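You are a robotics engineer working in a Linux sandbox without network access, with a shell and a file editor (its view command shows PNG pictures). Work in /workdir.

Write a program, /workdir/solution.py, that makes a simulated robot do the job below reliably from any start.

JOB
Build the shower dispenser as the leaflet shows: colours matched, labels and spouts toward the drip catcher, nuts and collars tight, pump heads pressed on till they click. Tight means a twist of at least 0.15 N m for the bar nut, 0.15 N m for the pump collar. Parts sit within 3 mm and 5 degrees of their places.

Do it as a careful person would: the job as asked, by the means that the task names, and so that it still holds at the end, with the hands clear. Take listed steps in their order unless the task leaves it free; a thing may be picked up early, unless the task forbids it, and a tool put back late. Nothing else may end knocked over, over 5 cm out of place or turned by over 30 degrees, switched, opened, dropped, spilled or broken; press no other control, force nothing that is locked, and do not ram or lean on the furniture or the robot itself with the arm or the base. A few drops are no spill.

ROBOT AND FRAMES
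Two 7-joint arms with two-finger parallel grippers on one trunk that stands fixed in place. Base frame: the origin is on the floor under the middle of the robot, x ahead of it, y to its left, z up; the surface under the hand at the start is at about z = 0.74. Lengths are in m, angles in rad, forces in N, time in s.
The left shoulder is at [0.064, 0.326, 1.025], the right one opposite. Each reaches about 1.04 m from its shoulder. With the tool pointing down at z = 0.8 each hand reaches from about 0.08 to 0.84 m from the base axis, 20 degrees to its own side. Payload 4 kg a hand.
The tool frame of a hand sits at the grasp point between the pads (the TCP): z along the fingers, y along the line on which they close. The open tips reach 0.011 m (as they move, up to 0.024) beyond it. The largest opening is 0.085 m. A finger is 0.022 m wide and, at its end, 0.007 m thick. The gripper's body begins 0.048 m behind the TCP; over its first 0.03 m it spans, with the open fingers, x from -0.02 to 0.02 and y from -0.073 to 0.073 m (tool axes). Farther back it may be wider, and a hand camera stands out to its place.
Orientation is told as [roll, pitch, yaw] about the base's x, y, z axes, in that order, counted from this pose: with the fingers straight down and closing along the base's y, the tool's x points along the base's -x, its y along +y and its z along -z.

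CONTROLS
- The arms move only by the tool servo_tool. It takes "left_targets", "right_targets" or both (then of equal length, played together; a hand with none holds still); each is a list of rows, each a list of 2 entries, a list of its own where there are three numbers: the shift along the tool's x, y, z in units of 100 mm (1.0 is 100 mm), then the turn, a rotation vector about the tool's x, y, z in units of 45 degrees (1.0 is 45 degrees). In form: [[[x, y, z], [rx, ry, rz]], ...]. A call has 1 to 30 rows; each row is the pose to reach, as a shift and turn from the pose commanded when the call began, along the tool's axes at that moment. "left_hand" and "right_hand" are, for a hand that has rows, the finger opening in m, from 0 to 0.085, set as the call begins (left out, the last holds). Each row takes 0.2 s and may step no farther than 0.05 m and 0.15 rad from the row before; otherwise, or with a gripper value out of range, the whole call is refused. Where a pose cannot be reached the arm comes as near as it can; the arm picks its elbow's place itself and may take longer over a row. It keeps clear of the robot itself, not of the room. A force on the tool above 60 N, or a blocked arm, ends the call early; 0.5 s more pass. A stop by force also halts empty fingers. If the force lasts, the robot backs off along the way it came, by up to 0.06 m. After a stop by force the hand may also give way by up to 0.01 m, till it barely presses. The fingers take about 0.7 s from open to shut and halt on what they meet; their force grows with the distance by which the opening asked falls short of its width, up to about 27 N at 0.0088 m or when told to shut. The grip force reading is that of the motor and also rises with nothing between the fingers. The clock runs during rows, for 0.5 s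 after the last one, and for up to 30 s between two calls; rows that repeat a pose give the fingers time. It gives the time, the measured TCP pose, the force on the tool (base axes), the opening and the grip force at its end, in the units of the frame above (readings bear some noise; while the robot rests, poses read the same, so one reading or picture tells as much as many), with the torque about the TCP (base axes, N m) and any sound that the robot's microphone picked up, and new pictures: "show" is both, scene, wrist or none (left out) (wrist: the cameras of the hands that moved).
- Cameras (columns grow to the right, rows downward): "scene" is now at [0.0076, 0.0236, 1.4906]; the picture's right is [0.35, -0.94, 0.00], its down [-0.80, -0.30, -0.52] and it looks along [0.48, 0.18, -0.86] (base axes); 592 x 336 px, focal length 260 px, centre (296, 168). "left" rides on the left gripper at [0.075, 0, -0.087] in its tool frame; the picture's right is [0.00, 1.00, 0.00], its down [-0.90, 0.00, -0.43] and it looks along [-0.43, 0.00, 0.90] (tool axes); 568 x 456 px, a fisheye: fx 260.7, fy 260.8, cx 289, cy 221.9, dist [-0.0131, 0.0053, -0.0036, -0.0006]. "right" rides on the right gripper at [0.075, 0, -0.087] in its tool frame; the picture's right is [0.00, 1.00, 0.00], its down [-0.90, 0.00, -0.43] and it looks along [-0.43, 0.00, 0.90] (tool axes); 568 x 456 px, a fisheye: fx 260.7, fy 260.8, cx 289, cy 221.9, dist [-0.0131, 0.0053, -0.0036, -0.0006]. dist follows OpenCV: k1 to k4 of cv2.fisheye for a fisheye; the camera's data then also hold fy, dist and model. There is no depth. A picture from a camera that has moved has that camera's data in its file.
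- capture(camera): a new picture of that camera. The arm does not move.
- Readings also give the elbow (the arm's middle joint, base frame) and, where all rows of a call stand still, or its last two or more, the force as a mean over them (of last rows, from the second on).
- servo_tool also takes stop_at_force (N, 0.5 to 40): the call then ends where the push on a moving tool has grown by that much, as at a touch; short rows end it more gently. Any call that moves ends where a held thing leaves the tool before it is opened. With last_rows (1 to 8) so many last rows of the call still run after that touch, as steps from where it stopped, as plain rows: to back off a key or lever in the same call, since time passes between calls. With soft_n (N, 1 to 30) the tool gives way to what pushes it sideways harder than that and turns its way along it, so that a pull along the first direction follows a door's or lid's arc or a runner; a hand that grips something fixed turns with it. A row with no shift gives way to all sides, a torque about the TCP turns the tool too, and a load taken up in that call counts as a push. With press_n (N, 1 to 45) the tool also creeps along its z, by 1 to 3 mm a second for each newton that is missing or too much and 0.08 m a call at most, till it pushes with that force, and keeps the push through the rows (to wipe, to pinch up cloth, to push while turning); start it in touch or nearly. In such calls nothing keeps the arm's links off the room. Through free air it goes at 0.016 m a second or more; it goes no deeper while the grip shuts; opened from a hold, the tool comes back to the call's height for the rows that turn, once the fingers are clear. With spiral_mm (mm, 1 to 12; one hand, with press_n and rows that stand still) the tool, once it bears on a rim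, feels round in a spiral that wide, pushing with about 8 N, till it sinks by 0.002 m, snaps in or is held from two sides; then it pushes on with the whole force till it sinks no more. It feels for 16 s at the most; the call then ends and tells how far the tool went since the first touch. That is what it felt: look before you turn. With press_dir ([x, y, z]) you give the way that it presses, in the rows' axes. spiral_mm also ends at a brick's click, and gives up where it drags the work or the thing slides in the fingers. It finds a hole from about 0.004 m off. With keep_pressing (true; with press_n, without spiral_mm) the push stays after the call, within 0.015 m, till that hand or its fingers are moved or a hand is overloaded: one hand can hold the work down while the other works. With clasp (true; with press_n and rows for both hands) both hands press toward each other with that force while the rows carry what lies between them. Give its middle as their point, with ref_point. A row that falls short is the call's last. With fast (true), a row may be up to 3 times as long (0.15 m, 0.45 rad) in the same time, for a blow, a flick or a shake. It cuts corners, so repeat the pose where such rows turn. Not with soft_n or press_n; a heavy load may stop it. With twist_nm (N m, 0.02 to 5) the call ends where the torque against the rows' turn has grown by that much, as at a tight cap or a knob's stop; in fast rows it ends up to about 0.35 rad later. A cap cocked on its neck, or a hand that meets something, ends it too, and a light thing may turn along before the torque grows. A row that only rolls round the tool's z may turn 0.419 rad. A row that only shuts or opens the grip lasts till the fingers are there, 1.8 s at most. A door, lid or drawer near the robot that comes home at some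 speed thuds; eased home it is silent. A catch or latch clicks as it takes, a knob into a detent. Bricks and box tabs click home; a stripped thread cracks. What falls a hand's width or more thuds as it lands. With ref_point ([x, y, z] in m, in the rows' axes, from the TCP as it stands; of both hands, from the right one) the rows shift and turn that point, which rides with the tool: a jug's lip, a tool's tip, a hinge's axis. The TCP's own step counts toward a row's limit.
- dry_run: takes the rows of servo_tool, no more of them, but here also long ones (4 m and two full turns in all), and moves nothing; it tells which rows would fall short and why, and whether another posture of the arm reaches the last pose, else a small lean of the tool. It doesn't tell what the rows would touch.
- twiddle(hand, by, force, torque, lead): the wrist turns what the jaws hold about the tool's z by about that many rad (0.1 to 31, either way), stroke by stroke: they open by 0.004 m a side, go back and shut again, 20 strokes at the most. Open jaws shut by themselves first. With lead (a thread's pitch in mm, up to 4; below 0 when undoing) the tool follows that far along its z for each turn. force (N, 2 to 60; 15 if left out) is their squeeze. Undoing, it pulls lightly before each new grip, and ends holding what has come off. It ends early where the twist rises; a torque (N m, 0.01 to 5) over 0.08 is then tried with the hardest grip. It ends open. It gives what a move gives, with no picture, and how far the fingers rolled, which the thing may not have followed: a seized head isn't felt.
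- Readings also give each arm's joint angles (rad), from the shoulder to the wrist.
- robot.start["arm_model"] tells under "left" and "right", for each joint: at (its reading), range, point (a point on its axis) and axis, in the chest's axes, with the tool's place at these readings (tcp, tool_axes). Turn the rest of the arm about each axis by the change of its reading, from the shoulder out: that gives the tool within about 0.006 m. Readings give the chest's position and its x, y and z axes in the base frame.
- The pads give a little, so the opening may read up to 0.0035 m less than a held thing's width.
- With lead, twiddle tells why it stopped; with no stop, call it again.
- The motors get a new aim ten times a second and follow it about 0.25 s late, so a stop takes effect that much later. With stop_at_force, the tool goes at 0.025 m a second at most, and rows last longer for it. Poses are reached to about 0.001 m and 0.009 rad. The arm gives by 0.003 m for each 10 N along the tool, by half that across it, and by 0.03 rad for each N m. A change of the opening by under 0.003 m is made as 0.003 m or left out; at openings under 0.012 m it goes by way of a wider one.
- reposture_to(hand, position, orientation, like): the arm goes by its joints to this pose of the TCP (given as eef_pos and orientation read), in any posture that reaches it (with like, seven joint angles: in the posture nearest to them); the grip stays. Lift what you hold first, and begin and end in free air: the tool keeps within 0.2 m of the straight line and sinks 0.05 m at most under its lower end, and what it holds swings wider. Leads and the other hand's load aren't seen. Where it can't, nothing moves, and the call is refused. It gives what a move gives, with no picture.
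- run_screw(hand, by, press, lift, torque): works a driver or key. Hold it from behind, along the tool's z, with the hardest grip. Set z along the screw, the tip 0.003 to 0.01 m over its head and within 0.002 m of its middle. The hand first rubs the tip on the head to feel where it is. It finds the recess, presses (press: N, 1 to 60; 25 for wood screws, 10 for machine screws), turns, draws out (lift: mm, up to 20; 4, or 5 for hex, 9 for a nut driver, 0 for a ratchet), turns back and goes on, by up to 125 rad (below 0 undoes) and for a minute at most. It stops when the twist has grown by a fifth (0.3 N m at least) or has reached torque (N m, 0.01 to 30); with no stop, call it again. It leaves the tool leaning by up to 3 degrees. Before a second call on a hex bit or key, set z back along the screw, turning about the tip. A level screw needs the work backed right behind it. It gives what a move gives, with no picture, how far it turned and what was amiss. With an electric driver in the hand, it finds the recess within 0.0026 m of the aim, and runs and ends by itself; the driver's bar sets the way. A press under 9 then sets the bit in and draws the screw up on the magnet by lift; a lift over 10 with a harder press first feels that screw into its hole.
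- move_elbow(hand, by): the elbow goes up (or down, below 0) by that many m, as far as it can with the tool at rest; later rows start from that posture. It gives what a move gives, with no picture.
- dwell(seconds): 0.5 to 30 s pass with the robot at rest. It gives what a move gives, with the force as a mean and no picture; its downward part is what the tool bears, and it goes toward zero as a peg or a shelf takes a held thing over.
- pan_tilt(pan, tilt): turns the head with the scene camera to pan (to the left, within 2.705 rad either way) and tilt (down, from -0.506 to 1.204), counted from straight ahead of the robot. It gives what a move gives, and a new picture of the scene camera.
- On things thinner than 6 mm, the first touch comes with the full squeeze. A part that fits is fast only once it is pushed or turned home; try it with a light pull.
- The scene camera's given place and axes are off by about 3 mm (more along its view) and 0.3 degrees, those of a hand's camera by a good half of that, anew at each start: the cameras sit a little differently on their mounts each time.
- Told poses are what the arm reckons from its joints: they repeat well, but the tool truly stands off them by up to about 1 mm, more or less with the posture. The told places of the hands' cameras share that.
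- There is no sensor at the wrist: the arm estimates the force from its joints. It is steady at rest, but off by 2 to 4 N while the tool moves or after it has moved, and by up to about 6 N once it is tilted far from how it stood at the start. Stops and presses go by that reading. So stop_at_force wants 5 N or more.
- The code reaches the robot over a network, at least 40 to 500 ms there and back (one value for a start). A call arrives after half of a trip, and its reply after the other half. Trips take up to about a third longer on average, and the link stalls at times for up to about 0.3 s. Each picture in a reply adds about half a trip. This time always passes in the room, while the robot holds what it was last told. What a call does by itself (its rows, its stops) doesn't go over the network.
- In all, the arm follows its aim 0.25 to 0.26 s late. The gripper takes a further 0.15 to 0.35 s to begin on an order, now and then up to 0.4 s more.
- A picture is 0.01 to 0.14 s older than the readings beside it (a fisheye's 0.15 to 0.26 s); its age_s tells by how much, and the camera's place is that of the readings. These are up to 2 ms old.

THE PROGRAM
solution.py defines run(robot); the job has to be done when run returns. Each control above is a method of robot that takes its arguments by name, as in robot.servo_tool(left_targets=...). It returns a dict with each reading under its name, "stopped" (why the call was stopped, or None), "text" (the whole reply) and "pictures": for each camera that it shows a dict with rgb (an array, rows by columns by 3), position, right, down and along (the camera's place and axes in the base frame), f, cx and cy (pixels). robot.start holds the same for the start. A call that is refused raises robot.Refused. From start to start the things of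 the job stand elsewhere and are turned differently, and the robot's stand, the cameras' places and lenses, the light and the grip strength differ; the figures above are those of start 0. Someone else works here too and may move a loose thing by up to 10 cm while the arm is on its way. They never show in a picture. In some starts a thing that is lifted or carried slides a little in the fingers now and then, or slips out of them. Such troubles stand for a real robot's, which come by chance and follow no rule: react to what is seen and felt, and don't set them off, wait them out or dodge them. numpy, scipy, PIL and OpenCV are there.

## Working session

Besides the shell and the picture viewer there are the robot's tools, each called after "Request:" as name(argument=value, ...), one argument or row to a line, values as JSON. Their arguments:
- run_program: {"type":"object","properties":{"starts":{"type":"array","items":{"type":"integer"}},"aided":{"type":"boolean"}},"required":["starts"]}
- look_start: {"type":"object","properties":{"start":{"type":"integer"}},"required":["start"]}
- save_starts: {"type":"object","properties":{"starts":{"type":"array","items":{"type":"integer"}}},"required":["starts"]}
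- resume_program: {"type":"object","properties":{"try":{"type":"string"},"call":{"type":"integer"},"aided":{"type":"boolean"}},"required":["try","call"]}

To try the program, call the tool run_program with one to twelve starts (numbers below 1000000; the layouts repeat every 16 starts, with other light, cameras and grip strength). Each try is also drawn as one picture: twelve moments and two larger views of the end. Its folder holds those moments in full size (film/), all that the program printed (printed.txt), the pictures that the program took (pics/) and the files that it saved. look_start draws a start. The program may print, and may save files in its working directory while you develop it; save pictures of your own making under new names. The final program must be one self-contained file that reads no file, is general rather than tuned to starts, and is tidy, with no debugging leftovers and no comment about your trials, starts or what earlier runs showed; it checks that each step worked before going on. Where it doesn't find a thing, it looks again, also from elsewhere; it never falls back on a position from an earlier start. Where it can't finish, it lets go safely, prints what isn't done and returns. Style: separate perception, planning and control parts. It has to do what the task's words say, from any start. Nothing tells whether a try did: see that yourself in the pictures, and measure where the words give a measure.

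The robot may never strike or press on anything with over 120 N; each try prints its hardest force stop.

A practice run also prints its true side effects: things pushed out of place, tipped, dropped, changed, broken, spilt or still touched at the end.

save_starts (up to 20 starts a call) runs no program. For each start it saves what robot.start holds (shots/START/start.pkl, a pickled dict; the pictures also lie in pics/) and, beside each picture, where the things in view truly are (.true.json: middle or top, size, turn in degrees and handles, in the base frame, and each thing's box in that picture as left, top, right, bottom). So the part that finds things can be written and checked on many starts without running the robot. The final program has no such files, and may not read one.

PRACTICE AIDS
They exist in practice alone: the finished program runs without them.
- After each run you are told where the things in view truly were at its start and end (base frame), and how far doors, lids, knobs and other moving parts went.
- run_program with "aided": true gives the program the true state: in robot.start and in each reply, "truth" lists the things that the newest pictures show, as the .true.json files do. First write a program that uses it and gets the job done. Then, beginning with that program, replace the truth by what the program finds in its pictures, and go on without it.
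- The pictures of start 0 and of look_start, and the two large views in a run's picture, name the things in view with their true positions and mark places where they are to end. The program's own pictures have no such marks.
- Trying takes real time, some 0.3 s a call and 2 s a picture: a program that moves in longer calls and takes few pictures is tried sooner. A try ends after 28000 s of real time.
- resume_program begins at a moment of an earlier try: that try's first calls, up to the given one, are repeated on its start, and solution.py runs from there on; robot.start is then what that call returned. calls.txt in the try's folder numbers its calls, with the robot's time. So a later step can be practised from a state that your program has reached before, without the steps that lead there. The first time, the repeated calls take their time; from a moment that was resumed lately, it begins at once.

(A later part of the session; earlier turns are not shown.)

```bash
cd /workdir && cat src/d_planning.py src/e_control.py
```

```text
# =============================================================================
# Planning: where the hand can be, and how to hold a part for its seat
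# =============================================================================

TABLE_AREA = np.array([(0.15, -0.45), (0.85, 0.90)])
OVER_LOOSE_THINGS = TABLE + 0.150       # nothing that may have been moved stands as high
ROOMY, TAKING, LEAVING, SNUG = 0.020, 0.012, 0.008, 0.006   # by how much the fingers open round a part
WIDEST = 0.085
SIGHT_LINE = np.linspace(CAMERA, (0, 0, 0.025), 60)


class Load(NamedTuple):
    """A thing in the hand."""
    thing: Thing
    in_tool: np.ndarray
    span: float
    makeshift: bool = False     # whether the grip will only do for setting it aside
    home: np.ndarray = None     # the pose at which it may be put back


class Grasp(NamedTuple):
    cost: float
    load: Load = None           # the thing as it will lie in the hand
    opening: float = None
    blind: bool = False         # whether something hides the thing from the camera

    @property
    def pose(self):
        return self.load.thing.pose @ inverse(self.load.in_tool)


class Reach:
    """The poses that the arm takes easily, with its elbow up."""

    UPPER_ARM, FOREARM, WRIST = 0.421, 0.314, 0.310

    def __init__(self, shoulder):
        self.shoulder = shoulder
        self.back = np.inf      # the x from which the leaflet's board slopes up

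    def middle_yaw(self, position):
        return bearing(position - self.shoulder) + np.pi

    def hand(self, pose):
        return hand_of(pose, self.middle_yaw(pose[:3, 3]))

    def allows(self, hand):
        fingers = hand.pose[:3, 2]
        wrist = hand.position - self.WRIST * fingers
        arm = wrist - self.shoulder
        length, out = np.linalg.norm(arm), np.hypot(*arm[:2])
        if not 0.27 < length < 0.712 or out < 0.12 or fingers[2] > -0.5 or hand.position[0] < 0.16:
            return False
        if wrist[0] + 0.06 > self.back + 0.55 * (wrist[2] - TABLE):
            return False
        rise, gap = np.arctan2(arm[2], out), (self.UPPER_ARM ** 2 - self.FOREARM ** 2) / length
        upper_slope = rise + np.arccos((length + gap) / (2 * self.UPPER_ARM))
        fore_slope = rise - np.arccos((length - gap) / (2 * self.FOREARM))
        forearm = np.cos(fore_slope) * heading(bearing(arm)) + np.sin(fore_slope) * UP
        return upper_slope < 1.62 and forearm @ fingers > np.cos(1.95)

    def strain(self, hand):
        """Small for an upright hand with the wrist joint in the middle of its range."""
        return (abs(hand.yaw - self.middle_yaw(hand.position)) / np.pi) ** 4 + np.hypot(hand.pitch, hand.roll)


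@lru_cache(maxsize=None)
def hand_skin(opening):
    points = np.vstack([block.skin() for block in hand_blocks(opening)])
    return points[points[:, 2] > -0.175]


def bulk(opening, load=None):
    """Points over the hand and its load, in the tool frame."""
    points = hand_skin(round(opening, 3))
    return np.vstack([points, carry(load.in_tool, load.thing.shape.skin)]) if load else points


class Relief:
    """A height map of the known things, grown sideways by several margins."""

    CELL, MARGINS = 0.001, (0.002, 0.005, 0.009, 0.016)

    def __init__(self, things):
        self.low, high = TABLE_AREA
        heights = np.full(np.rint((high - self.low) / self.CELL).astype(int)[::-1], TABLE, np.float32)
        outlines = [carry(thing.pose, block.corners()) for thing in things for block in thing.shape.blocks]
        for corners in sorted(outlines, key=lambda corners: corners[:, 2].max()):
            cv2.fillConvexPoly(heights, cv2.convexHull(self.cells(corners)), corners[:, 2].max())
        self.heights = heights
        sizes = [1 + 2 * round(margin / self.CELL) for margin in self.MARGINS]
        self.maps = np.dstack([cv2.dilate(heights, cv2.getStructuringElement(cv2.MORPH_ELLIPSE, (n, n)))
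                               for n in sizes])

    def cells(self, points):
        return np.rint((points[:, :2] - self.low) / self.CELL).astype(np.int32)

    def over(self, points):
        """How high the points are over what is below them."""
        cells = (points[..., :2] - self.low).reshape(-1, points.shape[-2], 2) / self.CELL
        return points[..., 2] - lookup(self.heights, cells, cv2.INTER_NEAREST).reshape(points.shape[:-1])

    def shows(self, points, eye):
        """Which of the points an eye above can see past the known things."""
        rays = (eye - points) / np.maximum(eye[2] - points[..., 2:], 0.001)
        return np.all([self.over(points + rise * rays) > 0
                       for rise in (0.005, 0.012, 0.025, 0.045, 0.07, 0.095, 0.12)], axis=0)

    def could_bear(self, shape, pose):
        """Whether a shape so posed would neither float nor be sunk in a known thing."""
        heights = self.over(carry(pose, shape.skin))
        return heights.min() < 0.015 and np.mean(heights < -0.005) < 0.2

    def headroom(self, points, hand):
        """Per point of the tool frame and per margin, the height over what is below."""
        points = carry(hand.pose, points)
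        x, y = np.clip(self.cells(points), 0, np.array(self.maps.shape[1::-1]) - 1).T
        return points[:, 2:] - self.maps[y, x]

    def crowding(self, points, hand):
        """0 in the open, more near things, infinite where the hand would touch."""
        inside = (self.headroom(points, hand) < 0).sum(axis=0)
        return np.inf if inside[0] else np.sqrt(inside[1:]) @ (0.15, 0.05, 0.02)

    def clear_height(self, points, hand):
        """The lowest height of the TCP at which the hand is well clear here."""
        return hand.position[2] - self.headroom(points, hand)[:, -1].min() + 0.012

    def cruise_height(self, points, start, goal):
        """The lowest height of the TCP for a safe straight move between two places."""
        ends = np.array([np.r_[hand.position[:2], 0, hand[1:]] for hand in (start, goal)])
        count = 2 + int(np.abs(ends[1] - ends[0]) @ (100, 100, 0, 12, 12, 12))
        hands = [Hand(row[:3], *row[3:]) for row in np.linspace(*ends, count)]
        return max(max(self.clear_height(points, hand),
                       OVER_LOOSE_THINGS - carry(hand.pose, points)[:, 2].min()) for hand in hands)


def askew(kind, yaw):
    return kind is HEADS and abs(np.cos(yaw)) > 0.1


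def grip(kind, yaw, pitch):
    """The tool's pose in a part's frame. A leaning finger is set with its low
    corner near the part's axis, so that the pads cover as much as they can; on a
    head that is taken askew, the fingers keep off the spout."""
    axes = Hand(np.zeros(3), yaw, pitch).pose[:3, :3]
    off_middle = -0.006 * np.clip(pitch / 0.3, -1, 1)
    if askew(kind, yaw):
        off_middle = 0.0065 * np.sign(np.sin(yaw))
    low_corner = 0.011 * abs(np.sin(pitch)) + off_middle * np.sin(pitch)
    height = kind.tips + max(low_corner - kind.dip, 0)
    return frame(UP * height - axes @ (off_middle, 0, tip_reach(kind.span)), axes)


def peek(hand, thing):
    """The hand raised from a grasp till the fingertips are just over the thing."""
    top = carry(thing.pose, thing.shape.hull)[:, 2].max()
    return hand.raised(top + 0.012 - carry(hand.pose, (0, 0, tip_reach(thing.kind.span)))[2])


def between_pads(planned, reached):
    """A part's pose in the tool frame once the pads have centred and squared it."""
    off = reached @ inverse(planned)
    return frame(off[:3, 3] * (1, 0, 1), turned(turn_of(off[:3, :3]) * (0, 1, 0))) @ planned


def pinch(thing, waist, closing, lean):
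    """The tool's pose, leaning about the line on which it closes, with the pads over a
    point of a thing; the thing's width there; and how far the tips reach past the point."""
    extent = np.vstack([block.corners() for block in thing.shape.blocks
                        if block.bottom - 0.011 < waist[2] < block.top + 0.011]) @ closing
    middle = waist + closing * ((extent.min() + extent.max()) / 2 - waist @ closing)
    across, span = thing.pose[:3, :3] @ closing, np.ptp(extent)
    level = Hand(np.zeros(3), bearing(across) - TURN / 4, 0, np.arcsin(np.clip(across[2], -1, 1)))
    axes = level.pose[:3, :3] @ turned([0, lean, 0])
    skin = (thing.shape.skin - middle) @ thing.pose[:3, :3].T @ axes
    depth = min(0.011, skin[np.abs(skin[:, 0]) < 0.011, 2].max() - 0.0007)
    return frame(carry(thing.pose, middle) - axes[:, 2] * (tip_reach(span) - depth), axes), span, depth


class Planner:
    """Chooses hand poses that are in reach and clear of the known things."""

    LEANS = (0.0, 0.15, 0.3, 0.45, 0.6, 0.75, -0.15, -0.3, -0.45, -0.6, -0.75)
    STEEP_LEANS = (0.0, 0.3, 0.6, 0.87, 1.0, -0.3, -0.58, -0.7)

    def __init__(self, reach, things):
        self.reach, self.things, self.relief = reach, things, Relief(things)
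        self.landings = {}

    def cost(self, hand, load, slack):
        """Of coming down to this pose for a part, or going up from it."""
        lowest = carry(hand.pose @ load.in_tool, load.thing.shape.hull)[:, 2].min()
        lifted = hand.raised(max(OVER_LOOSE_THINGS - lowest, load.thing.kind.entry + 0.03))
        if not (self.reach.allows(hand) and self.reach.allows(lifted)):
            return np.inf
        return self.reach.strain(hand) + self.relief.crowding(bulk(min(load.span + slack, WIDEST)), hand)

    def seating(self, load, seat):
        """The cheapest way round to set a load on its seat: (cost, its pose there)."""
        kind = load.thing.kind
        if load.makeshift:
            return np.inf, None
        poses = [seat @ upright((0, 0, 0), k * TURN / kind.seatings) for k in range(kind.seatings)]
        costs = [self.cost(self.reach.hand(pose @ inverse(load.in_tool)), load, LEAVING) for pose in poses]
        return min(costs), poses[np.argmin(costs)]

    def landing(self, load, places):
        """The cheapest way to set a load aside, as near upright as the grip allows:
        (cost, its pose there)."""
        shape = load.thing.shape
        key = np.rint(carry(load.in_tool, [shape.middle, shape.middle + 0.03 * UP]) / 0.003).tobytes()
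        if key not in self.landings:
            self.landings[key] = min(self.set_downs(load, places), key=lambda way: way[0],
                                     default=(np.inf, None))
        return self.landings[key]

    def set_downs(self, load, places):
        """The ways to set a load down. On its side, it has to lie so that it can be stood up."""
        shape = load.thing.shape
        for up in load.thing.kind.rescue.landings:
            x, y, z = load.in_tool[:3, :3] @ up
            pitch = np.arctan2(x, -z)
            if abs(y) > 0.2 or not -0.73 < pitch < 1.02:
                continue
            for place, yaw in product(places, ANY_YAW[::2]):
                tool = Hand(np.zeros(3), yaw, pitch).pose
                foot = carry(tool @ load.in_tool, shape.hull)[:, 2].min()
                fall = max(foot - carry(tool, bulk(load.span))[:, 2].min(), 0)
                tool[:3, 3] = place - at_height(carry(tool @ load.in_tool, shape.middle), foot - fall)
                hand, pose = self.reach.hand(tool), tool @ load.in_tool
                if fall > 0.007 or self.relief.headroom(carry(load.in_tool, shape.skin),
                                                        hand)[:, 2].min() < 0:
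                    continue
                cost = self.cost(hand, load, LEAVING) + 300 * fall + 10 * (1 - up[2])
                if abs(up[2]) < 0.5:
                    righting = Hand(hand.position + 0.01 * UP, bearing(pose[:3, 2]), 1.0)
                    cost += self.cost(self.reach.hand(righting.pose), load, ROOMY)
                yield cost, pose

    def takings(self, thing):
        """The ways to take a thing that stands as it should."""
        kind = thing.kind
        for yaw, lean, station in product(kind.grips, self.LEANS, kind.stations):
            tool = frame((station, 0, 0)) @ grip(kind, yaw, lean)
            hand, load = self.reach.hand(thing.pose @ tool), Load(thing, inverse(tool), kind.span)
            for slack, price in ((TAKING, 0.0), (SNUG, 1.0)):
                cost = self.cost(hand, load, slack) + price
                if np.isfinite(cost):
                    blind = self.relief.headroom(SIGHT_LINE, peek(hand, thing))[:, 1].min() < 0
                    cost += 2 * abs(lean) + 10 * abs(station) + 1.5 * blind + askew(kind, yaw)
                    yield Grasp(cost, load, kind.span + slack, blind)

    def pinchings(self, thing):
        """The ways to take a thing that lies any way up. The hand is raised off what is
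        under it, as long as the pads still cover the thing. Such a grip will do for
        the seat only on a long part that lies level, and on a core, which can't stand."""
        rescue, with_thing, up = thing.kind.rescue, Relief([*self.things, thing]), thing.pose[2, :3]
        makeshift = not (thing.kind is CORES or (thing.kind.long and tilt_of(thing.pose) < 0.3))
        for (rank, waist), closing in product(enumerate(rescue.waists), rescue.closings):
            slope = abs(up @ closing)
            if thing.kind is HEADS and slope < 0.25:    # level pads get farthest past its round back
                closing, slope = (closing - up * (up @ closing)) / np.sqrt(1 - slope ** 2), 0
            for lean, slack in product(self.STEEP_LEANS if slope < 0.55 else (), (ROOMY, TAKING, SNUG)):
                tool, span, depth = pinch(thing, np.array(waist), closing, lean)
                hand, opening = self.reach.hand(tool), min(span + slack, WIDEST)
                rise = max(0.0015 - min(with_thing.headroom(bulk(opening), hand)[:, 0].min(),
                                        self.relief.headroom(bulk(span), hand)[:, 0].min()), 0)
                cover = depth * np.cos(lean) + 0.011 * abs(np.sin(lean)) - rise
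                if cover > 0.0015:
                    hand = hand.raised(rise)
                    load = Load(thing, inverse(hand.pose) @ thing.pose, span, makeshift)
                    cost = (self.cost(hand, load, slack) + 4 * slope + 0.002 / cover + 0.2 * rank
                            + 100 * (ROOMY - slack) + 40 * max(span - thing.kind.span, 0) + 0.5 * (lean < 0))
                    yield Grasp(cost, load, opening)

    def grasp(self, thing, seat, places, shunned=()):
        """The cheapest way to take a thing to its seat or, failing that, to one of the
        places. Hands like the shunned ones have failed before."""
        def price(option):
            return option.cost + sum((option.pose[:3, 1] @ other[:3, 1]) ** 2 * option.pose[:3, 2] @ other[:3, 2]
                                     for other in shunned)

        best = Grasp(np.inf)
        for ways in (self.pinchings,) if thing.fallen else (self.takings, self.pinchings):
            for option in [] if best.load else sorted(ways(thing), key=price):
                if price(option) >= best.cost - 0.1:
                    break
                onward = np.inf if seat is None else self.seating(option.load, seat)[0]
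                if np.isinf(onward) and price(option) + 10 < best.cost:
                    onward = 10 + self.landing(option.load, places)[0]
                if price(option) + onward < best.cost:
                    best = option._replace(cost=price(option) + onward)
        return best

    def vantage(self, hand, point, points, floor=None):
        """A pose, turned like the hand, with the camera over a point or as nearly as
        the arm allows, and as low as is safe; None if there is none."""
        over = at_height(point, 0) - at_height(carry(hand.pose, CAMERA), 0)
        for share in (1.0, 0.6, 0.3, 0.0):
            there = hand.at(hand.position + share * over)
            lowest = (self.relief.cruise_height(points, there, there) if floor is None
                      else max(self.relief.clear_height(points, there), floor))
            for rise in (0.0, 0.03, 0.06):
                if self.reach.allows(there.at_height(lowest + rise)):
                    return there.at_height(lowest + rise)
        return None

    def overlook(self, point, points, floor=None, yaw=None):
        """A vantage over a point, leaning if the point is too far for an upright hand."""
        middle = self.reach.middle_yaw(point)
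        yaw = middle if yaw is None else middle + wrap(yaw - middle)
        hands = [self.vantage(Hand(point, yaw, lean), point, points, floor) for lean in self.LEANS]
        return min((hand for hand in hands if hand), default=None,
                   key=lambda hand: abs(hand.pitch) + 10 * spacing(carry(hand.pose, CAMERA), point))


def survey_hands(shift):
    """Poses from which the camera sees the whole table, in a loop."""
    places = [(0.36, 0.72), (0.37, 0.50), (0.39, 0.28), (0.36, 0.06), (0.36, -0.16)]
    places += [(0.52, y) for y in (-0.08, 0.12, 0.32, 0.52, 0.72)]
    return [Hand(np.array([x + shift[0], y + shift[1], 1.02]), TURN / 4) for x, y in places]


def places_over(low, high):
    """Places all over an area, in rows there and back."""
    xs, ys = (np.linspace(low[k] + 0.07, high[k] - 0.07, int(0.5 + (high[k] - low[k]) / 0.125) or 1)
              for k in (0, 1))
    return [np.array([x, y, TABLE]) for k, x in enumerate(xs) for y in ys[::(-1) ** k]]


def places_round(reach, centre, radius):
    """Places on those sides of a point from which the camera can look back at it."""
    return [centre + radius * heading(reach.middle_yaw(centre) + k * TURN / 4) for k in (1, 2, 3)]


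def calibration_hands(reach, stand):
    """High and low poses for the open hand, with the camera all round the stand."""
    centre, along = stand[:3, 3], stand[:3, 0]
    middle = reach.middle_yaw(centre)
    across = middle + wrap(yaw_of(stand) + TURN / 4 - middle, np.pi)
    diagonals = middle + wrap(yaw_of(stand) - middle, TURN / 4) + (np.arange(4) - 1.5) * TURN / 4
    high = [Hand(centre + side * 0.08 * along + 0.06 * heading(across) + 0.17 * UP, across)
            for side in (-1, 1)]
    high += [Hand(centre + 0.21 * UP, yaw) for yaw in diagonals]
    return ([hand for hand in high if reach.allows(hand)],
            [Hand(centre + 0.07 * UP, yaw) for yaw in diagonals[::-1]])


class Scene:
    """What is known of the things on the table. A thing that is in the hand, or
    hasn't been found, has no pose."""

    def __init__(self, reach):
        self.reach = reach
        self.stand, self.rack, self.pegs = Thing(STANDS), Thing(RACKS), Thing(PEGS)
        self.loose = [Thing(BARS), Thing(CATCHERS),
                      *(Thing(kind, colour) for kind in (FLASKS, RINGS) for colour in COLOURS),
                      *(Thing(kind) for kind in [COLLARS] * 3 + [HEADS] * 3 + [NUTS] * 2)]
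        self.trays = Thing(SQUARE_TRAYS), Thing(WIDE_TRAYS)

    def unpack_rack(self):
        """Tells the cores from their rack. The pegs stand beside it, where the heads are."""
        heads = np.mean([thing.position for thing in self.loose if thing.kind is HEADS], axis=0)
        self.pegs.pose = self.rack.pose @ upright((0, 0, 0), np.pi * (carry(inverse(self.rack.pose), heads)[1] < 0))
        self.rack.shape = RACK
        self.loose += [Thing(CORES, pose=self.rack.pose @ frame(hole)) for hole in RACK_HOLES]

    def fitted(self, part, step):
        self.loose.remove(part)
        self.stand.shape = self.stand.shape.with_parts([(part.shape, step.seat)])

    def known(self, but=None):
        return [thing for thing in (self.stand, self.rack, *self.loose)
                if thing.pose is not None and thing is not but]

    def planner(self, but=None):
        fixtures = [thing for thing in (*self.trays, self.pegs) if thing.pose is not None]
        return Planner(self.reach, self.known(but) + fixtures)

    def bounds(self):
        """The stretch of the table on which a fallen part may come to lie."""
        corners = np.vstack([carry(thing.pose, thing.shape.hull) for thing in self.planner().things
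                             if not thing.kind.rescue])
        low, high = corners[:, :2].min(axis=0), corners[:, :2].max(axis=0)
        return np.clip([low - (0.09, 0.15), high + (0.03, 0.15)], *TABLE_AREA)

    def gap(self, point, thing):
        """How far a point is from a thing, seen from above."""
        return np.hypot(*(carry(thing.pose, thing.shape.skin) - point)[:, :2].T).min()

    def places(self, but=None):
        """The roomiest places for setting a thing aside: on the square tray, away from
        the bar's supports, and on the table beside it, away from the stand."""
        tray = self.trays[0]
        if tray.pose is None:
            return []
        pose = upright(tray.position + 0.001 * UP, wrap(yaw_of(tray.pose), TURN / 4))
        away = np.sign(tray.position[1] - self.stand.position[1])
        on_tray = carry(pose, list(product((-0.015, 0.03, 0.075), np.linspace(-0.07, 0.07, 5), [TRAY - TABLE])))
        room = [min(self.gap(place, thing) for thing in self.known(but)) for place in on_tray]
        roomy = [on_tray[k] for k in np.argsort(room)[-5:] if room[k] > 0.055]
        return [*roomy, *carry(pose, [(x, 0.21 * away, 0) for x in (-0.04, 0.03)])]

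    def seat(self, step):
        return self.stand.pose @ frame(step.seat)

    def start(self, step):
        """The pose from which the step's part is screwed or pressed on, or its seat."""
        return self.seat(step) @ frame(UP * step.kind.drive)

    def sits(self, part, step, raised=0.0):
        """Whether a part is on its seat, or above it by no more than it may be raised."""
        off = inverse(self.seat(step)) @ part.pose
        period, hull = part.shape.period, part.shape.hull
        rise = (carry(off, hull) - hull)[:, 2].max()
        return (np.hypot(*off[:2, 3]) < 0.0035 and rise < raised + 0.0033
                and (not period or abs(wrap(yaw_of(off), period)) < 0.07))


# =============================================================================
# Control
# =============================================================================

TOUCHED, LOST_HOLD = "force on the tool changed", "left the tool"     # in the robot's replies
FELL_SHORT = "the arm fell short"


class Setback(Exception):
    """Something didn't go as planned, and the step has to be tried afresh."""


class OutOfReach(Setback):
    """The arm doesn't get to a pose."""


class Impasse(Setback):
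    """A setback that another try wouldn't get round."""


class Arm:
    """Moves one hand through absolute poses by way of the relative servo rows."""

    STEP, SWING = 0.04, 0.135                           # most per row
    SCATTER = np.diag([0.0005] * 3 + [0.004] * 3) ** 2  # of reached about commanded poses
    DRIFT = np.diag([0.00012] * 3 + [0.0003] * 3) ** 2

    def __init__(self, robot, side):
        self.robot, self.side = robot, side
        self.shoulder = np.add(robot.start["chest position"],
                               at_height(robot.start["arm_model"][side]["point"][0], 0))
        self.clicked = False
        self.read(robot.start)
        self.resume()

    def read(self, reply, yaw_near=None):
        """Takes in a reply. The whole turns of the yaw follow from the wrist joint."""
        self.reply = reply
        self.clicked |= any(sound in str(reply.get("heard")) for sound in ("snap", "click"))
        self.joints = reply[f"{self.side}_joint angles"]
        self.width = reply[f"{self.side}_grip_width"]
        self.force = np.array(reply[f"{self.side}_ft_force"])
        position = np.array(reply[f"{self.side}_eef_pos"])
        roll, pitch, yaw = reply[f"{self.side}_orientation"]
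        if yaw_near is None:
            yaw_near = bearing(position - self.shoulder) + np.pi - self.joints[6]
        self.hand = Hand(position, yaw_near + wrap(yaw - yaw_near), pitch, roll)

    def resume(self):
        """After a call that steers by itself, rows count from where the hand is."""
        self.commanded, self.doubt = self.hand, self.SCATTER.copy()

    def move(self, goal=None, opening=None, step=STEP, hold=0, **options):
        """Goes straight to the goal. Returns why it was stopped, or None."""
        goal = self.commanded if goal is None else goal
        while True:
            start = np.r_[self.commanded.position, self.commanded[1:]]
            change = np.r_[goal.position, goal[1:]] - start
            count = int(np.ceil(max(np.linalg.norm(change[:3]) / step,
                                    np.abs(change[3:]).sum() / self.SWING, 1e-9)))
            last = count + hold <= 30
            shares = np.minimum(np.arange(1, (count + hold if last else 20) + 1) / count, 1)
            path = [Hand(p[:3], *p[3:]) for p in start + shares[:, None] * change]
            asked = {key: value for key, value in options.items() if last or key != "show"}
            if opening is not None:
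                asked[f"{self.side}_hand"], opening = float(opening), None
            stopped = self.follow(path, asked)
            if stopped or last:
                return stopped

    def follow(self, path, options):
        before, to_tool = self.commanded, inverse(self.commanded.pose)
        rows = [[list(step[:3, 3] / 0.1), list(turn_of(step[:3, :3]) / (np.pi / 4))]
                for step in (to_tool @ hand.pose for hand in path)]
        reply = self.robot.servo_tool(**{f"{self.side}_targets": rows}, **options)
        goal, stopped = path[-1], reply["stopped"]
        self.read(reply, None if stopped and self.side == "left" else goal.yaw)
        travel, miss = goal.position - before.position, self.hand.position - goal.position
        if stopped and TOUCHED in stopped and travel.any():
            line = travel / np.linalg.norm(travel)
            self.commanded = goal.at(goal.position + line * (miss @ line))
        elif stopped or "press_n" in options:
            self.resume()
        elif np.linalg.norm(miss) > 0.012:
            self.resume()
            return FELL_SHORT
        else:
            self.commanded = goal
            if np.linalg.norm(travel) > 0.008 and "stop_at_force" not in options:
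                self.reckon(travel)
        return stopped

    def reckon(self, travel):
        """A Kalman step on the commanded pose, which the robot doesn't tell."""
        lever = np.eye(6)
        lever[:3, 3:] = np.cross(np.eye(3), travel).T
        doubt = lever @ self.doubt @ lever.T + self.DRIFT
        gain = doubt @ np.linalg.inv(doubt + self.SCATTER)
        told, seen = self.commanded.pose, self.hand.pose
        error = np.r_[seen[:3, 3] - told[:3, 3], turn_of(seen[:3, :3] @ told[:3, :3].T)]
        self.commanded = hand_of(nudged(told, gain @ error), self.commanded.yaw)
        self.doubt = doubt - gain @ doubt

    def lower(self, goal, force, step=0.004):
        """Feels its way down to a goal. Returns how far above it the hand ends.
        A stop that comes with headway is tried again, as the force reading drifts."""
        for _ in range(8):
            before = self.hand.position[2]
            stopped = self.move(goal, step=step, stop_at_force=force)
            if TOUCHED not in (stopped or "") or before - self.hand.position[2] < 0.001:
                break
        return self.hand.position[2] - goal.position[2]

    def feel_round(self, force, width_mm):
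        """Presses down and spirals till the load sinks."""
        down = self.commanded.pose[:3, :3].T @ -UP
        self.move(hold=1, press_n=force, spiral_mm=width_mm, press_dir=list(down))

    def screw(self, by, lead, torque):
        """Turns what is between the jaws, by up to an angle. Returns the angle rolled,
        and whether the twist rose to the torque."""
        rolled, stopped = 0.0, ""
        for _ in range(8):
            turn = np.copysign(min(abs(by) - rolled, 31), by)
            self.read(self.robot.twiddle(hand=self.side, by=turn, force=15, torque=torque, lead=lead * 1000))
            rolled += abs(self.reply.get("fingers rolled", 0.0))
            stopped = self.reply["stopped"] or ""
            if rolled > abs(by) - 1 or "rose to the torque" in stopped or "off" in stopped.split():
                break
        self.resume()
        return rolled, "rose to the torque" in stopped

    def tangled(self):
        return self.joints[1] < 0 or max(abs(self.joints[0]), abs(self.joints[2])) > 1.7

    def unwind(self):
        """Brings the arm into the posture that Reach reckons with."""
        self.read(self.robot.reposture_to(
            hand=self.side, position=[0.45, 0.3, 1.1], orientation=[0, 0, 0],
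            like=[-0.2, 0.3, -0.4, 1.4, 0.15, 1.45, 2.8]))
        self.resume()
```

```bash
cd /workdir && cat src/c_perception.py
```

```text
# =============================================================================
# Perception: shapes are found by matching their edges in hand camera pictures
# =============================================================================

SEEN, FOUND = 0.45, 0.55    # least scores: where a thing is expected, and elsewhere


def edge_field(image, valid, faint=1.0):
    """Per pixel: the edge's doubled direction as a vector that is about 1 long
    on the ridge of any edge that is more than faint, and the edge's plain strength."""
    smooth = cv2.GaussianBlur(image, (0, 0), 0.7)
    gx, gy = cv2.Sobel(smooth, -1, 1, 0) / 8, cv2.Sobel(smooth, -1, 0, 1) / 8
    xx, yy, xy = (gx * gx).sum(2), (gy * gy).sum(2), (gx * gy).sum(2)
    grain = np.percentile((xx + yy)[valid], 30) if valid.any() else 1.0
    scale = valid / (cv2.dilate(xx + yy, np.ones((3, 3))) + 5 * grain + faint ** 2)
    return np.dstack([(xx - yy) * scale, 2 * xy * scale, np.sqrt(xx + yy)]).astype(np.float32)


def lookup(image, pixels, interpolation=cv2.INTER_LINEAR):
    pixels = np.atleast_3d(pixels).astype(np.float32)
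    return cv2.remap(image, pixels[..., 0], pixels[..., 1], interpolation)


class View:
    """One fisheye picture, with the hand and what it holds masked out."""

    def __init__(self, picture, mount, hand_pose, opening, held=None):
        self.picture, self.hand_pose, self.relief = picture, hand_pose, None
        self.rgb = picture["rgb"].astype(np.float32)
        self.remount(mount)
        rows, columns = np.indices(self.rgb.shape[:2])
        lens = np.hypot(columns - picture["cx"], rows - picture["cy"]) < 1.03 * picture["f"]
        lens[:3], lens[-3:], lens[:, :3], lens[:, -3:] = False, False, False, False
        gripper = [b for b in hand_blocks(opening) if b.x == 0 and b.top > -0.09]
        self.beside_hand = self.without(lens, gripper, hand_pose)
        self.beside_load = (self.without(self.beside_hand, held[0].blocks, held[1])
                            if held else self.beside_hand)
        self.edges = edge_field(self.rgb, lens)

    def remount(self, mount):
        """Corrects the told camera pose by a shift and a turn in its own frame."""
        told = np.column_stack([self.picture[key] for key in ("right", "down", "along")])
        self.eye = self.picture["position"] + told @ mount[:3]
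        self.axes = told @ turned(mount[3:])

    def project(self, points):
        picture = self.picture
        x, y, z = np.moveaxis((points - self.eye) @ self.axes, -1, 0)
        radius = np.hypot(x, y) + 1e-12
        angle = np.arctan2(radius, z)
        gain = angle * np.polyval([*picture["dist"][::-1], 1], angle ** 2) / radius
        return np.stack([picture["cx"] + picture["f"] * gain * x,
                         picture["cy"] + picture["fy"] * gain * y], -1)

    def without(self, mask, blocks, pose):
        hidden = np.zeros(mask.shape, np.uint8)
        for block in blocks:
            outline = cv2.convexHull(self.project(carry(pose, block.corners())).astype(np.int32))
            cv2.fillConvexPoly(hidden, outline, 1)
        return mask & (cv2.dilate(hidden, np.ones((5, 5))) == 0)

    def ignore(self, things, relief):
        """Masks out the edges of known things, so that they aren't taken for another's,
        and what lies hidden behind them."""
        lines, self.relief = np.zeros(self.beside_load.shape, np.uint8), relief
        for thing in things:
            for shape in [thing.shape.outlined] + ([thing.kind.rescue.solid] if thing.kind.rescue else []):
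                edges = shape.look(carry(inverse(thing.pose), self.eye), True)[0]
                half = edges[:, ALONG] * edges[:, SHARE, None] / 2
                ends = carry(thing.pose, np.stack([edges[:, POINT] - half, edges[:, POINT] + half], 1))
                cv2.polylines(lines, np.rint(self.project(ends)).astype(np.int32), False, 1, 2)
        self.beside_load = self.beside_load & (lines == 0)

    def sees(self, points, in_hand=False):
        mask = self.beside_hand if in_hand else self.beside_load
        pixels = self.project(points).reshape(-1, points.shape[-2], 2)
        shown = lookup(mask.view(np.uint8), pixels, cv2.INTER_NEAREST).reshape(points.shape[:-1]) > 0
        return shown if in_hand or not self.relief else shown & self.relief.shows(points, self.eye)

    def colours(self, points):
        """The colours of those of the points that are in sight."""
        return lookup(self.rgb, self.project(points)[None])[0][self.sees(points)]


class Fit(NamedTuple):
    pose: np.ndarray
    score: float    # about 1 where all edges in sight match, about 0 by chance
    seen: float     # the length of edge in sight, as a share of all in one view


class Trace:
    """The edges of a posed shape that one view should show, and how they move
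    in the picture, across themselves, when the shape is nudged."""

    def __init__(self, view, shape, pose, in_hand=False):
        self.view = view
        edges, weights = shape.look(carry(inverse(pose), view.eye), in_hand)
        shown = view.sees(carry(pose, edges[:, POINT]), in_hand) if len(edges) else []
        self.edges, self.weights = edges[shown], (weights * edges[:, SHARE] / 0.002)[shown]
        self.seen = self.weights.sum() * 0.002 / shape.edge_length
        self.locate(self.edges, pose)

    def locate(self, edges, pose):
        self.points = carry(pose, edges[:, POINT])
        self.pixels = self.view.project(self.points)
        along = self.view.project(self.points + 1e-4 * edges[:, ALONG] @ pose[:3, :3].T) - self.pixels
        self.across = along[:, ::-1] * (1, -1) / np.linalg.norm(along, axis=1, keepdims=True)
        self.lever = self.points - pose[:3, 3]

    def rates(self):
        """Pixels across each edge per unit of twist."""
        moved = self.view.project(self.points + 1e-4 * np.eye(3)[:, None]) - self.pixels
        shift = np.sum(moved * self.across, axis=2).T / 1e-4
        return np.hstack([shift, np.cross(self.lever, shift)])

    def profiles(self, offsets):
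        """The evidence of a parallel edge, and its strength, at offsets across."""
        pixels = self.pixels[:, None] + offsets[:, None] * self.across[:, None]
        found = lookup(self.view.edges, pixels, cv2.INTER_CUBIC)
        x, y = self.across[:, :1], self.across[:, 1:]
        return found[..., 0] * (x * x - y * y) + found[..., 1] * 2 * x * y, found[..., 2]

    def nearest_edges(self, span):
        """The offset of the picture's edge from each sample, and the trust in it."""
        offsets = np.arange(-span - 1, span + 1.01, 0.5)
        evidence, strength = self.profiles(offsets)
        left, middle, right = strength[:, :-2], strength[:, 1:-1], strength[:, 2:]
        merit = (middle >= left) * (middle > right) * np.maximum(evidence[:, 1:-1], 0)
        best = np.argmax(merit * np.sqrt(np.abs(middle)) * np.exp(-(offsets[1:-1] / span) ** 2), axis=1)
        left, middle, right, merit = (a[np.arange(len(best)), best] for a in (left, middle, right, merit))
        between = np.clip((left - right) / (2 * (left - 2 * middle + right) - 1e-6), -1, 1)
        return offsets[1:-1][best] + 0.5 * between, merit


def traces_of(views, shape, pose, in_hand=False):
    traces = [Trace(view, shape, pose, in_hand) for view in views]
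    return [trace for trace in traces if len(trace.edges) >= 6]


def fit(views, shape, pose, leeway, in_hand=False):
    """Refines a pose. The rows of leeway are the twists by which it may be off."""
    leeway, amounts = np.asarray(leeway), np.zeros(len(leeway))
    for stage, span in enumerate((None, 2.0, 1.5, 1.5)):
        now = nudged(pose, amounts @ leeway)
        if stage < 2:
            traces = traces_of(views, shape, now, in_hand)
        if not traces:
            return Fit(pose, 0.0, 0.0)
        for trace in traces:
            trace.locate(trace.edges, now)
        rates = np.vstack([trace.rates() for trace in traces]) @ leeway.T
        weights = np.concatenate([trace.weights for trace in traces])
        if span is None:
            amounts = best_guess(traces, rates, weights)
            continue
        offsets, trust = np.hstack([trace.nearest_edges(span) for trace in traces])
        change = np.zeros_like(amounts)
        for scale in (1.0, 0.6, 0.4, 0.3, 0.3):
            pull = weights * trust / (1 + ((offsets - rates @ change) / scale) ** 2) / 0.5 ** 2
            change = np.linalg.solve(rates.T * pull @ rates + np.eye(len(change)),
                                     rates.T * pull @ offsets - amounts)
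        amounts = amounts + change
    evidence = np.concatenate([trace.profiles(np.array([-0.5, 0, 0.5]))[0].max(axis=1)
                               for trace in traces])
    return Fit(nudged(pose, amounts @ leeway), np.average(evidence, weights=weights),
               max(trace.seen for trace in traces))


def best_guess(traces, rates, weights):
    """Tries poses all over the leeway and returns the one with most evidence."""
    span = int(min(np.abs(rates).sum(axis=1).max() + 1, 24))
    evidence = np.vstack([trace.profiles(np.arange(-span, span + 0.1, 0.5))[0] for trace in traces])
    evidence = cv2.GaussianBlur(evidence, (7, 1), 1.2)
    some = slice(None, None, 1 + len(weights) // 400)
    rates, weights, evidence = rates[some], weights[some], evidence[some]
    best, random = np.zeros(rates.shape[1]), np.random.default_rng(0)
    for spread in (1.0, 0.3, 0.1):
        guesses = best + spread * random.uniform(-1, 1, (1000, len(best)))
        guesses[0] = best
        index = np.clip(np.rint(2 * (guesses @ rates.T + span)), 0, 4 * span).astype(int)
        support = evidence[np.arange(len(weights)), index] @ weights / weights.sum()
        best = guesses[np.argmax(support - 0.01 * (guesses ** 2).sum(axis=1))]
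    return best


def sliding(shape, reach, turn=None):
    """The leeway of a thing that lies on a level surface."""
    leeway = np.diag([reach, reach, 0, 0, 0, reach / shape.radius if turn is None else turn])
    return leeway[[0, 1, 5] if shape.period else [0, 1]]


def lying(thing, pose, reach, rise=0.003):
    """The leeway of a thing whose height is in doubt too; a head may also rock."""
    rocking = [np.r_[0, 0, 0, 0.08 * pose[:3, 0]]] if thing.kind is HEADS else []
    return np.vstack([sliding(thing.shape, reach), [0, 0, rise, 0, 0, 0], *rocking])


def gripped(pose, hand_pose, slide, tilt, play):
    """The leeway of a part between the pads: it may slide and turn on them."""
    x, y, z = hand_pose[:3, :3].T
    pads = carry(hand_pose, (0, 0, 0.015))
    shifts = [np.r_[shift, 0, 0, 0] for shift in (slide * x, 0.0005 * y, slide * z)]
    turns = [np.r_[np.cross(turn, pose[:3, 3] - pads), turn] for turn in (tilt * y, play * x, play * z)]
    return np.array(shifts + turns)


def grip_seen(view, kind, pose):
    """The pose of a held part that was at this pose unless it has slid."""
    shape, hand = kind.held or kind.shape, view.hand_pose
    toward = bearing(carry(inverse(pose), view.eye))
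    facing = upright((0, 0, 0), toward - wrap(toward, shape.period) if shape.period else toward)
    rolled = [pose @ facing @ upright((0, 0, 0), spin) for spin in kind.spins]
    fits = [fit([view], shape, pose, gripped(pose, hand, 0.0005, kind.play, kind.play), in_hand=True)
            for pose in rolled]
    pose, firm = max(zip(rolled, fits), key=lambda option: option[1].score)
    steps = gripped(pose, hand, 0.006, 0.09, 0)[[0, 2, 3]]
    slid, downward = [], (-1, 0, 1) if firm.score > 0.6 else range(-1, 5)
    for counts in product((-1, 0, 1), downward, (-1, 0, 1)):
        start = nudged(pose, counts @ steps)
        found = fit([view], shape, start, gripped(start, hand, 0.0035, 0.05, kind.play), in_hand=True)
        moved = carry(inverse(pose) @ found.pose, [(0, 0, 0), (0, 0, shape.top)]) - [(0, 0, 0), (0, 0, shape.top)]
        slid.append((found.score * min(found.seen / max(firm.seen, 0.01) + 0.2, 1) - 5 * np.abs(moved).max(), found))
    merit, found = max(slid, key=lambda option: option[0])
    best = found if merit > firm.score + 0.06 else firm
    return best._replace(pose=best.pose @ inverse(facing))


def calibrate(views, pose):
    """The camera's true mount and the stand's pose, from views all round its dots."""
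    marks = []
    for view in views:
        own = fit([view], DOTS, pose, np.diag([0.008, 0.008, 0.007, 0, 0, 0.03])[[0, 1, 2, 5]])
        if own.score < 0.6:
            return None
        trace = Trace(view, DOTS, own.pose)
        offsets, trust = trace.nearest_edges(2.0)
        marks.append((trace, trace.pixels + offsets[:, None] * trace.across,
                      np.sqrt(trace.weights * trust)))

    def stand_pose(x):
        return nudged(pose, np.array([x[6], x[7], 0, 0, 0, x[8]]))

    def misfit(x):
        errors = [x[:6] / 0.003]
        for trace, pixels, trust in marks:
            trace.view.remount(x[:6])
            rims = trace.edges[:, POINT] + x[9] * trace.edges[:, OUTWARD]
            model = trace.view.project(carry(stand_pose(x), rims))
            errors.append(trust * np.sum((model - pixels) * trace.across, axis=1) / 0.3)
        return np.concatenate(errors)

    found = least_squares(misfit, np.zeros(10), loss="soft_l1", x_scale=0.001)
    return (found.x[:6], stand_pose(found.x)) if np.median(np.abs(found.fun)) < 1.0 else None


class Plan:
    """Views laid onto level planes over a stretch of the table, for wide searches."""

    def __init__(self, views, low, high, cell=0.0015, steep=4, faint=1.0):
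        self.views, self.low = views, np.array(low[:2])
        self.cell, self.steep, self.faint = cell, steep, faint
        self.fields, self.searches = {}, {}
        self.xs, self.ys = (np.arange(low[k], high[k], cell) for k in (0, 1))
        self.size = cv2.getOptimalDFTSize(len(self.ys)), cv2.getOptimalDFTSize(len(self.xs))

    def field(self, z):
        """The spectrum of the mean edge field at a height; steep views count most."""
        key = round(z / 0.002)
        if key not in self.fields:
            total = np.zeros((len(self.ys), len(self.xs), 3), np.float32)
            for view in self.views:
                height = view.eye[2] - z
                near = [np.flatnonzero(np.abs(axis - view.eye[k]) < height)
                        for k, axis in enumerate((self.xs, self.ys))]
                if min(map(len, near)) < 8:
                    continue
                x, y = np.meshgrid(self.xs[near[0]], self.ys[near[1]])
                points = np.dstack([x, y, np.full_like(x, z)])
                slant = np.hypot(x - view.eye[0], y - view.eye[1]) / height
                valid = view.sees(points) & (slant < 1)
                weight = valid * np.exp(-self.steep * slant ** 2)
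                found = edge_field(lookup(view.rgb, view.project(points), cv2.INTER_CUBIC), valid, self.faint)
                found[..., 2] = 1
                total[np.ix_(near[1], near[0])] += found * weight[..., None]
            mean = cv2.GaussianBlur(total[..., :2] / (total[..., 2:] + 0.01), (0, 0), 0.7)
            self.fields[key] = fft2(mean[..., 0] + 1j * mean[..., 1], self.size)
        return self.fields[key]

    def guesses(self, shape, rest):
        key = shape, rest.tobytes()
        if key not in self.searches:
            self.searches[key] = [pose for _, pose in self.search(shape, rest, shape.period, 8)]
        return self.searches[key]

    def search(self, shape, rest, sweep, count):
        """The likeliest poses of a shape that rests as in the pose rest, slid anywhere
        on the plan and turned by up to sweep, with their scores."""
        edges = shape.look(carry(inverse(rest), UP * 10))[0]
        yaws = np.arange(0, sweep or 1e-9, 3 * self.cell / shape.radius)
        heights = carry(rest, edges[:, POINT])[:, 2]
        levels = np.round(heights / 0.008)
        layers = [(levels == level, self.field(heights[levels == level].mean())) for level in np.unique(levels)]
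        size = self.size
        best, best_yaw = np.full(size, -1.0), np.zeros(size)
        for yaw in yaws:
            pose = upright((0, 0, 0), yaw) @ rest
            cells = np.rint(carry(pose, edges[:, POINT]) / self.cell).astype(int)
            along = edges[:, ALONG] @ pose[:3, :3].T
            votes = -np.exp(2j * np.arctan2(along[:, 1], along[:, 0])) * edges[:, SHARE]
            product = 0
            for chosen, transform in layers:
                stamp = np.zeros(size, np.complex64)
                np.add.at(stamp, (cells[chosen, 1] % size[0], cells[chosen, 0] % size[1]), votes[chosen])
                product = product + transform * np.conj(fft2(stamp))
            score = ifft2(product).real / edges[:, SHARE].sum()
            best_yaw[score > best] = yaw
            best = np.maximum(best, score)
        return [(best[cell], upright(place, best_yaw[cell]) @ rest)
                for cell, place in self.peaks(best, count, 0.01)]

    def knots(self, z, count):
        """The places where edges of all directions crowd together."""
        field = ifft2(self.field(z))
        total, real, imaginary = (cv2.GaussianBlur(part.astype(np.float32), (0, 0), 0.01 / self.cell)
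                                  for part in (np.abs(field), field.real, field.imag))
        return [place for _, place in self.peaks(total - np.hypot(real, imaginary), count, 0.025)]

    def peaks(self, scores, count, apart):
        """The cells and places of the highest scores that lie some way apart."""
        scores = scores.copy()
        for _ in range(count):
            row, column = np.unravel_index(np.argmax(scores), self.size)
            yield (row, column), np.r_[self.low + self.cell * np.array([column, row]), 0]
            cv2.circle(scores, (int(column), int(row)), int(apart / self.cell), -1.0, -1)


def closest_views(views, shape, pose, count=2):
    top = carry(pose, [(0, 0, shape.top)])
    return sorted((view for view in views if view.sees(top)[0]),
                  key=lambda view: spacing(view.eye, top[0]))[:count]


def colour_at(views, pose, radius, height):
    """The name of the colour on a level circle, or None if it is grey."""
    circle = carry(pose, arc([0, 0, height], radius, 0)[:, POINT])
    colours = np.vstack([view.colours(circle) for view in views] + [np.zeros((1, 3))])
    chroma = (colours - colours.min(axis=1, keepdims=True)) / (colours.max(axis=1, keepdims=True) + 20)
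    vivid = np.median(chroma[chroma.max(axis=1) >= np.median(chroma.max(axis=1))], axis=0)
    return COLOURS[np.argmax(vivid)] if vivid.max() > 0.15 else None


def has_label(view, pose):
    """Whether the front of the flask is paler than its shoulder, as the label is."""
    def saturation(points):
        colours = view.colours(carry(pose, points))
        return np.median(np.ptp(colours, axis=1) / (colours.max(axis=1) + 5)) if len(colours) else np.nan

    patch = [(x, -0.025, z) for x in np.linspace(-0.014, 0.014, 8) for z in np.linspace(0.03, 0.06, 8)]
    above_patch = [(x, -0.025, 0.082) for x in np.linspace(-0.014, 0.014, 8)]
    return saturation(patch) < 0.6 * saturation(above_patch)


def sighted(views, thing, pose, reach):
    """The thing's fit near a pose, if it is there and of the right colour."""
    views = closest_views(views, thing.shape, pose)
    found = fit(views, thing.shape, pose, lying(thing, pose, reach))
    if found.score < SEEN or found.seen < 0.2:
        return None
    if thing.colour and colour_at(views, found.pose, *thing.kind.paint) != thing.colour:
        return None
    return found


def levels(kind):
    """A kind's rests, and the same on the bare table."""
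    return [*kind.rests, *(frame(UP * (TABLE - TRAY)) @ rest for rest in kind.rests
                           if TABLE < rest[2, 3] < TRAY + 0.003)]


def resting_as(level, pose):
    return upright(at_height(pose[:3, 3], 0), yaw_of(pose)) @ level


def settled(views, thing, pose):
    """The fit of the thing at rest on its tray or else on the table, if the pose is
    about that high."""
    if not thing.kind.rescue:
        return resting_as(thing.kind.rests[0], pose)
    views, rests = closest_views(views, thing.shape, pose), levels(thing.kind)
    for group in (rests[:len(thing.kind.rests)], rests[len(thing.kind.rests):]):
        if any(-0.0028 < pose[2, 3] - rest[2, 3] < 0.004 for rest in group):
            fits = [fit(views, thing.shape, resting_as(rest, pose), sliding(thing.shape, 0.002))
                    for rest in group if abs(pose[2, 3] - rest[2, 3]) < 0.0065]
            return max(fits, key=lambda found: found.score).pose
    return pose


def seated(views, kind, pose):
    """The fit of a part that was set down at this pose and may have been held up."""
    tilts = [np.r_[0, 0, 0, 0.1 * pose[:3, 0]], np.r_[0, 0, 0, 0.02 * pose[:3, 1]]] if kind.long else []
    fits = [fit(views, kind.shape, nudged(pose, np.r_[UP * rise, 0, 0, 0]),
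                np.vstack([sliding(kind.shape, 0.003), [0, 0, 0.004, 0, 0, 0], *tilts]))
            for rise in (0.0, 0.006, 0.012)]
    best = max(fits, key=lambda found: found.score - 5 * abs(found.pose[2, 3] - pose[2, 3]))
    return best if best.score > SEEN and best.seen > 0.15 else None


def overlap(shape, pose, other):
    """Whether the middle of a posed shape falls on another thing."""
    middle = carry(inverse(other.pose) @ pose, (0, 0, shape.top / 2))
    return any(block.margin(middle) < 0.008 or block._replace(holes=()).margin(middle) < 0
               for block in other.shape.blocks)


def discover(plan, thing, others):
    """The best fit of a thing anywhere on the plan where no other thing is."""
    guesses = [pose for rest in thing.kind.rests for pose in plan.guesses(thing.shape, rest)
               if not any(overlap(thing.shape, pose, other) for other in others)]
    fits = [sighted(plan.views, thing, pose, 0.003) for pose in guesses]
    return max((found for found in fits if found and found.score > FOUND), default=None,
               key=lambda found: found.score - 8 * min(abs(found.pose[2, 3] - level[2, 3])
                                                       for level in levels(thing.kind)))


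def postures(rescue, floor):
    """Poses of a part that lies any way up on a floor, but for their yaw."""
    solid = rescue.solid
    for tilt, spin in rescue.lies:
        axes = turned([tilt, 0, 0]) @ turned(UP * spin)
        height = -((solid.hull - solid.middle) @ axes[2]).min()
        if height < 0.07:
            yield frame(UP * (floor + height) - axes @ solid.middle, axes)


def sweep_of(solid, pose):
    """The turn about the vertical after which a posed solid looks the same."""
    return solid.period if abs(pose[2, 2]) > 0.999 else TURN


def tumbling(solid, pose, reach):
    """The leeway of a thing of which nothing is sure."""
    lever = pose[:3, 3] - carry(pose, solid.middle)
    arms = [np.linalg.norm(np.cross(solid.hull - solid.middle, axis), axis=1).max() for axis in np.eye(3)]
    turns = [axis * min(2.5 * reach / arm, 50 * reach) for axis, arm in zip(pose[:3, :3].T, arms)]
    return np.vstack([np.diag([reach, reach, 2.5 * reach, 0, 0, 0])[:3],
                      *(np.r_[np.cross(turn, lever), turn] for turn in turns[:3 if solid.period else 2])])


def merit_of(found):
    """How much speaks for a fit: a good match counts more where more of it is seen."""
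    return (found.score - 0.3) * min(found.seen, 2.0)


def fallen_fit(views, thing, pose):
    """The fit of a fallen thing near a pose, and its merit; no merit if the colour is wrong."""
    solid = thing.kind.rescue.solid
    middle = carry(pose, [solid.middle])
    views = sorted((view for view in views if view.sees(middle, in_hand=True)[0]),
                   key=lambda view: spacing(view.eye, middle[0]))[:4]
    rough = fit(views, solid, pose, tumbling(solid, pose, 0.004)).pose
    found = fit(views, solid, rough, tumbling(solid, rough, 0.002))
    right = not thing.colour or colour_at(views, found.pose, *thing.kind.paint) == thing.colour
    sunk = max(TABLE - 0.002 - carry(found.pose, solid.hull)[:, 2].min(), 0)
    return right * merit_of(found._replace(score=found.score - 20 * sunk)), found


def matched_guesses(plan, rescue, floors):
    """Poses in which a fallen part's outline matches the plan, the likeliest first."""
    guesses = [guess for floor in floors for rest in postures(rescue, floor)
               for guess in plan.search(rescue.solid, rest, sweep_of(rescue.solid, rest), 8)]
    return [pose for _, pose in sorted(guesses, key=lambda guess: -guess[0])]


def spun_guesses(views, rescue, place):
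    """The likeliest of all the poses in which a small part may lie at a place."""
    views, fits = sorted(views, key=lambda view: spacing(view.eye, place))[:2], []
    for rest in postures(rescue, place[2]):
        centred = frame(-at_height(carry(rest, rescue.waists[0]), 0)) @ rest
        for yaw in np.arange(0, sweep_of(rescue.solid, rest) or 0.1, TURN / 12):
            fits.append(fit(views, rescue.solid, upright(at_height(place, 0), yaw) @ centred,
                            np.diag([0.014, 0.014, 0, 0, 0, 0.27])[[0, 1, 5]]))
    return [found.pose for found in sorted(fits, key=lambda found: -merit_of(found))[:4]]


def fallen_guesses(views, rescue, area, floors, relief, knots):
    """Poses in which a fallen part may lie in an area. A small part is also tried
    every way round at so many knots of unknown edges."""
    plan, poses = Plan(views, *area, cell=0.002, steep=5, faint=10), []
    for place in plan.knots(floors[0] + 0.006, knots) if rescue.small else ():
        poses += spun_guesses(views, rescue, place - UP * relief.over(place[None]))
    return poses + matched_guesses(plan, rescue, floors)


def discover_fallen(views, thing, guesses, possible):
    """The good fits of a fallen thing near the guessed poses, as far as they are
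    possible: one for each place, the best first."""
    solid = thing.kind.rescue.solid

    def crowd(pose, poses, within):
        return sum(spacing(carry(pose, solid.middle), carry(other, solid.middle)) < within
                   for other in poses)

    poses, best = [], []
    for pose in guesses:
        if len(poses) < 56 and crowd(pose, poses, 0.015) < 24 and possible(pose):
            poses.append(pose)
    for merit, found in sorted((fallen_fit(views, thing, pose) for pose in poses),
                               key=lambda option: -option[0]):
        if merit > 0.1 and possible(found.pose) and not crowd(found.pose, [b.pose for b in best], 0.03):
            best.append(found)
    return best


def rests_near(kind, pose, relief):
    """The poses near this one in which a part would rest on the floor, each with
    whether it would count as fallen."""
    solid, up = kind.rescue.solid, pose[2, :3]
    rests = [(resting_as(level, pose), False) for level in levels(kind)]
    landing = max(kind.rescue.landings, key=lambda landing: landing @ up)
    if landing[2] < 0.5:
        laid = pose @ frame(solid.middle, turned(np.cross(landing, up))) @ frame(-solid.middle)
        foot = carry(laid, solid.hull)[:, 2].min()
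        rests += [(frame(UP * (floor - foot)) @ laid, True) for floor in (TRAY, TABLE)]
    for rest, fallen in rests:
        hull = carry(rest, solid.hull)
        gap = relief.over(at_height(carry(rest, solid.middle), hull[:, 2].min())[None])[0]
        shift = np.abs(hull - carry(pose, solid.hull)).max()
        if gap > -0.002 and (shift < 0.015 and gap < 0.002 if fallen else shift < 0.009):
            yield rest, fallen


def true_lie(views, thing, found, relief):
    """The pose of a thing that was found as fallen, and whether it is fallen indeed. It may be
    the other way up. In doubt, it rests on the floor and lies as it was set down."""
    def merit(option):
        as_set_down = 0 if thing.strayed else option[0].pose[:3, 2] @ thing.pose[:3, 2]
        return (option[0].score - 0.4) * option[0].seen + 0.15 * as_set_down

    rescue, solid = thing.kind.rescue, thing.kind.rescue.solid
    flipped = fallen_fit(views, thing, found.pose @ frame(2 * solid.middle, turned([np.pi, 0, 0])))[1]
    ways, options = sorted((found, flipped), key=lambda way: -way.pose[2, 2]), []
    for way in ways[:1] if rescue.two_faced else ways:
        options.append((way._replace(score=way.score - 0.06), True))
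        options += [(fit(views, solid, pose, sliding(solid, 0.003)), fallen)
                    for pose, fallen in rests_near(thing.kind, way.pose, relief)]
    best, fallen = max(options, key=merit)
    return best.pose, fallen
```

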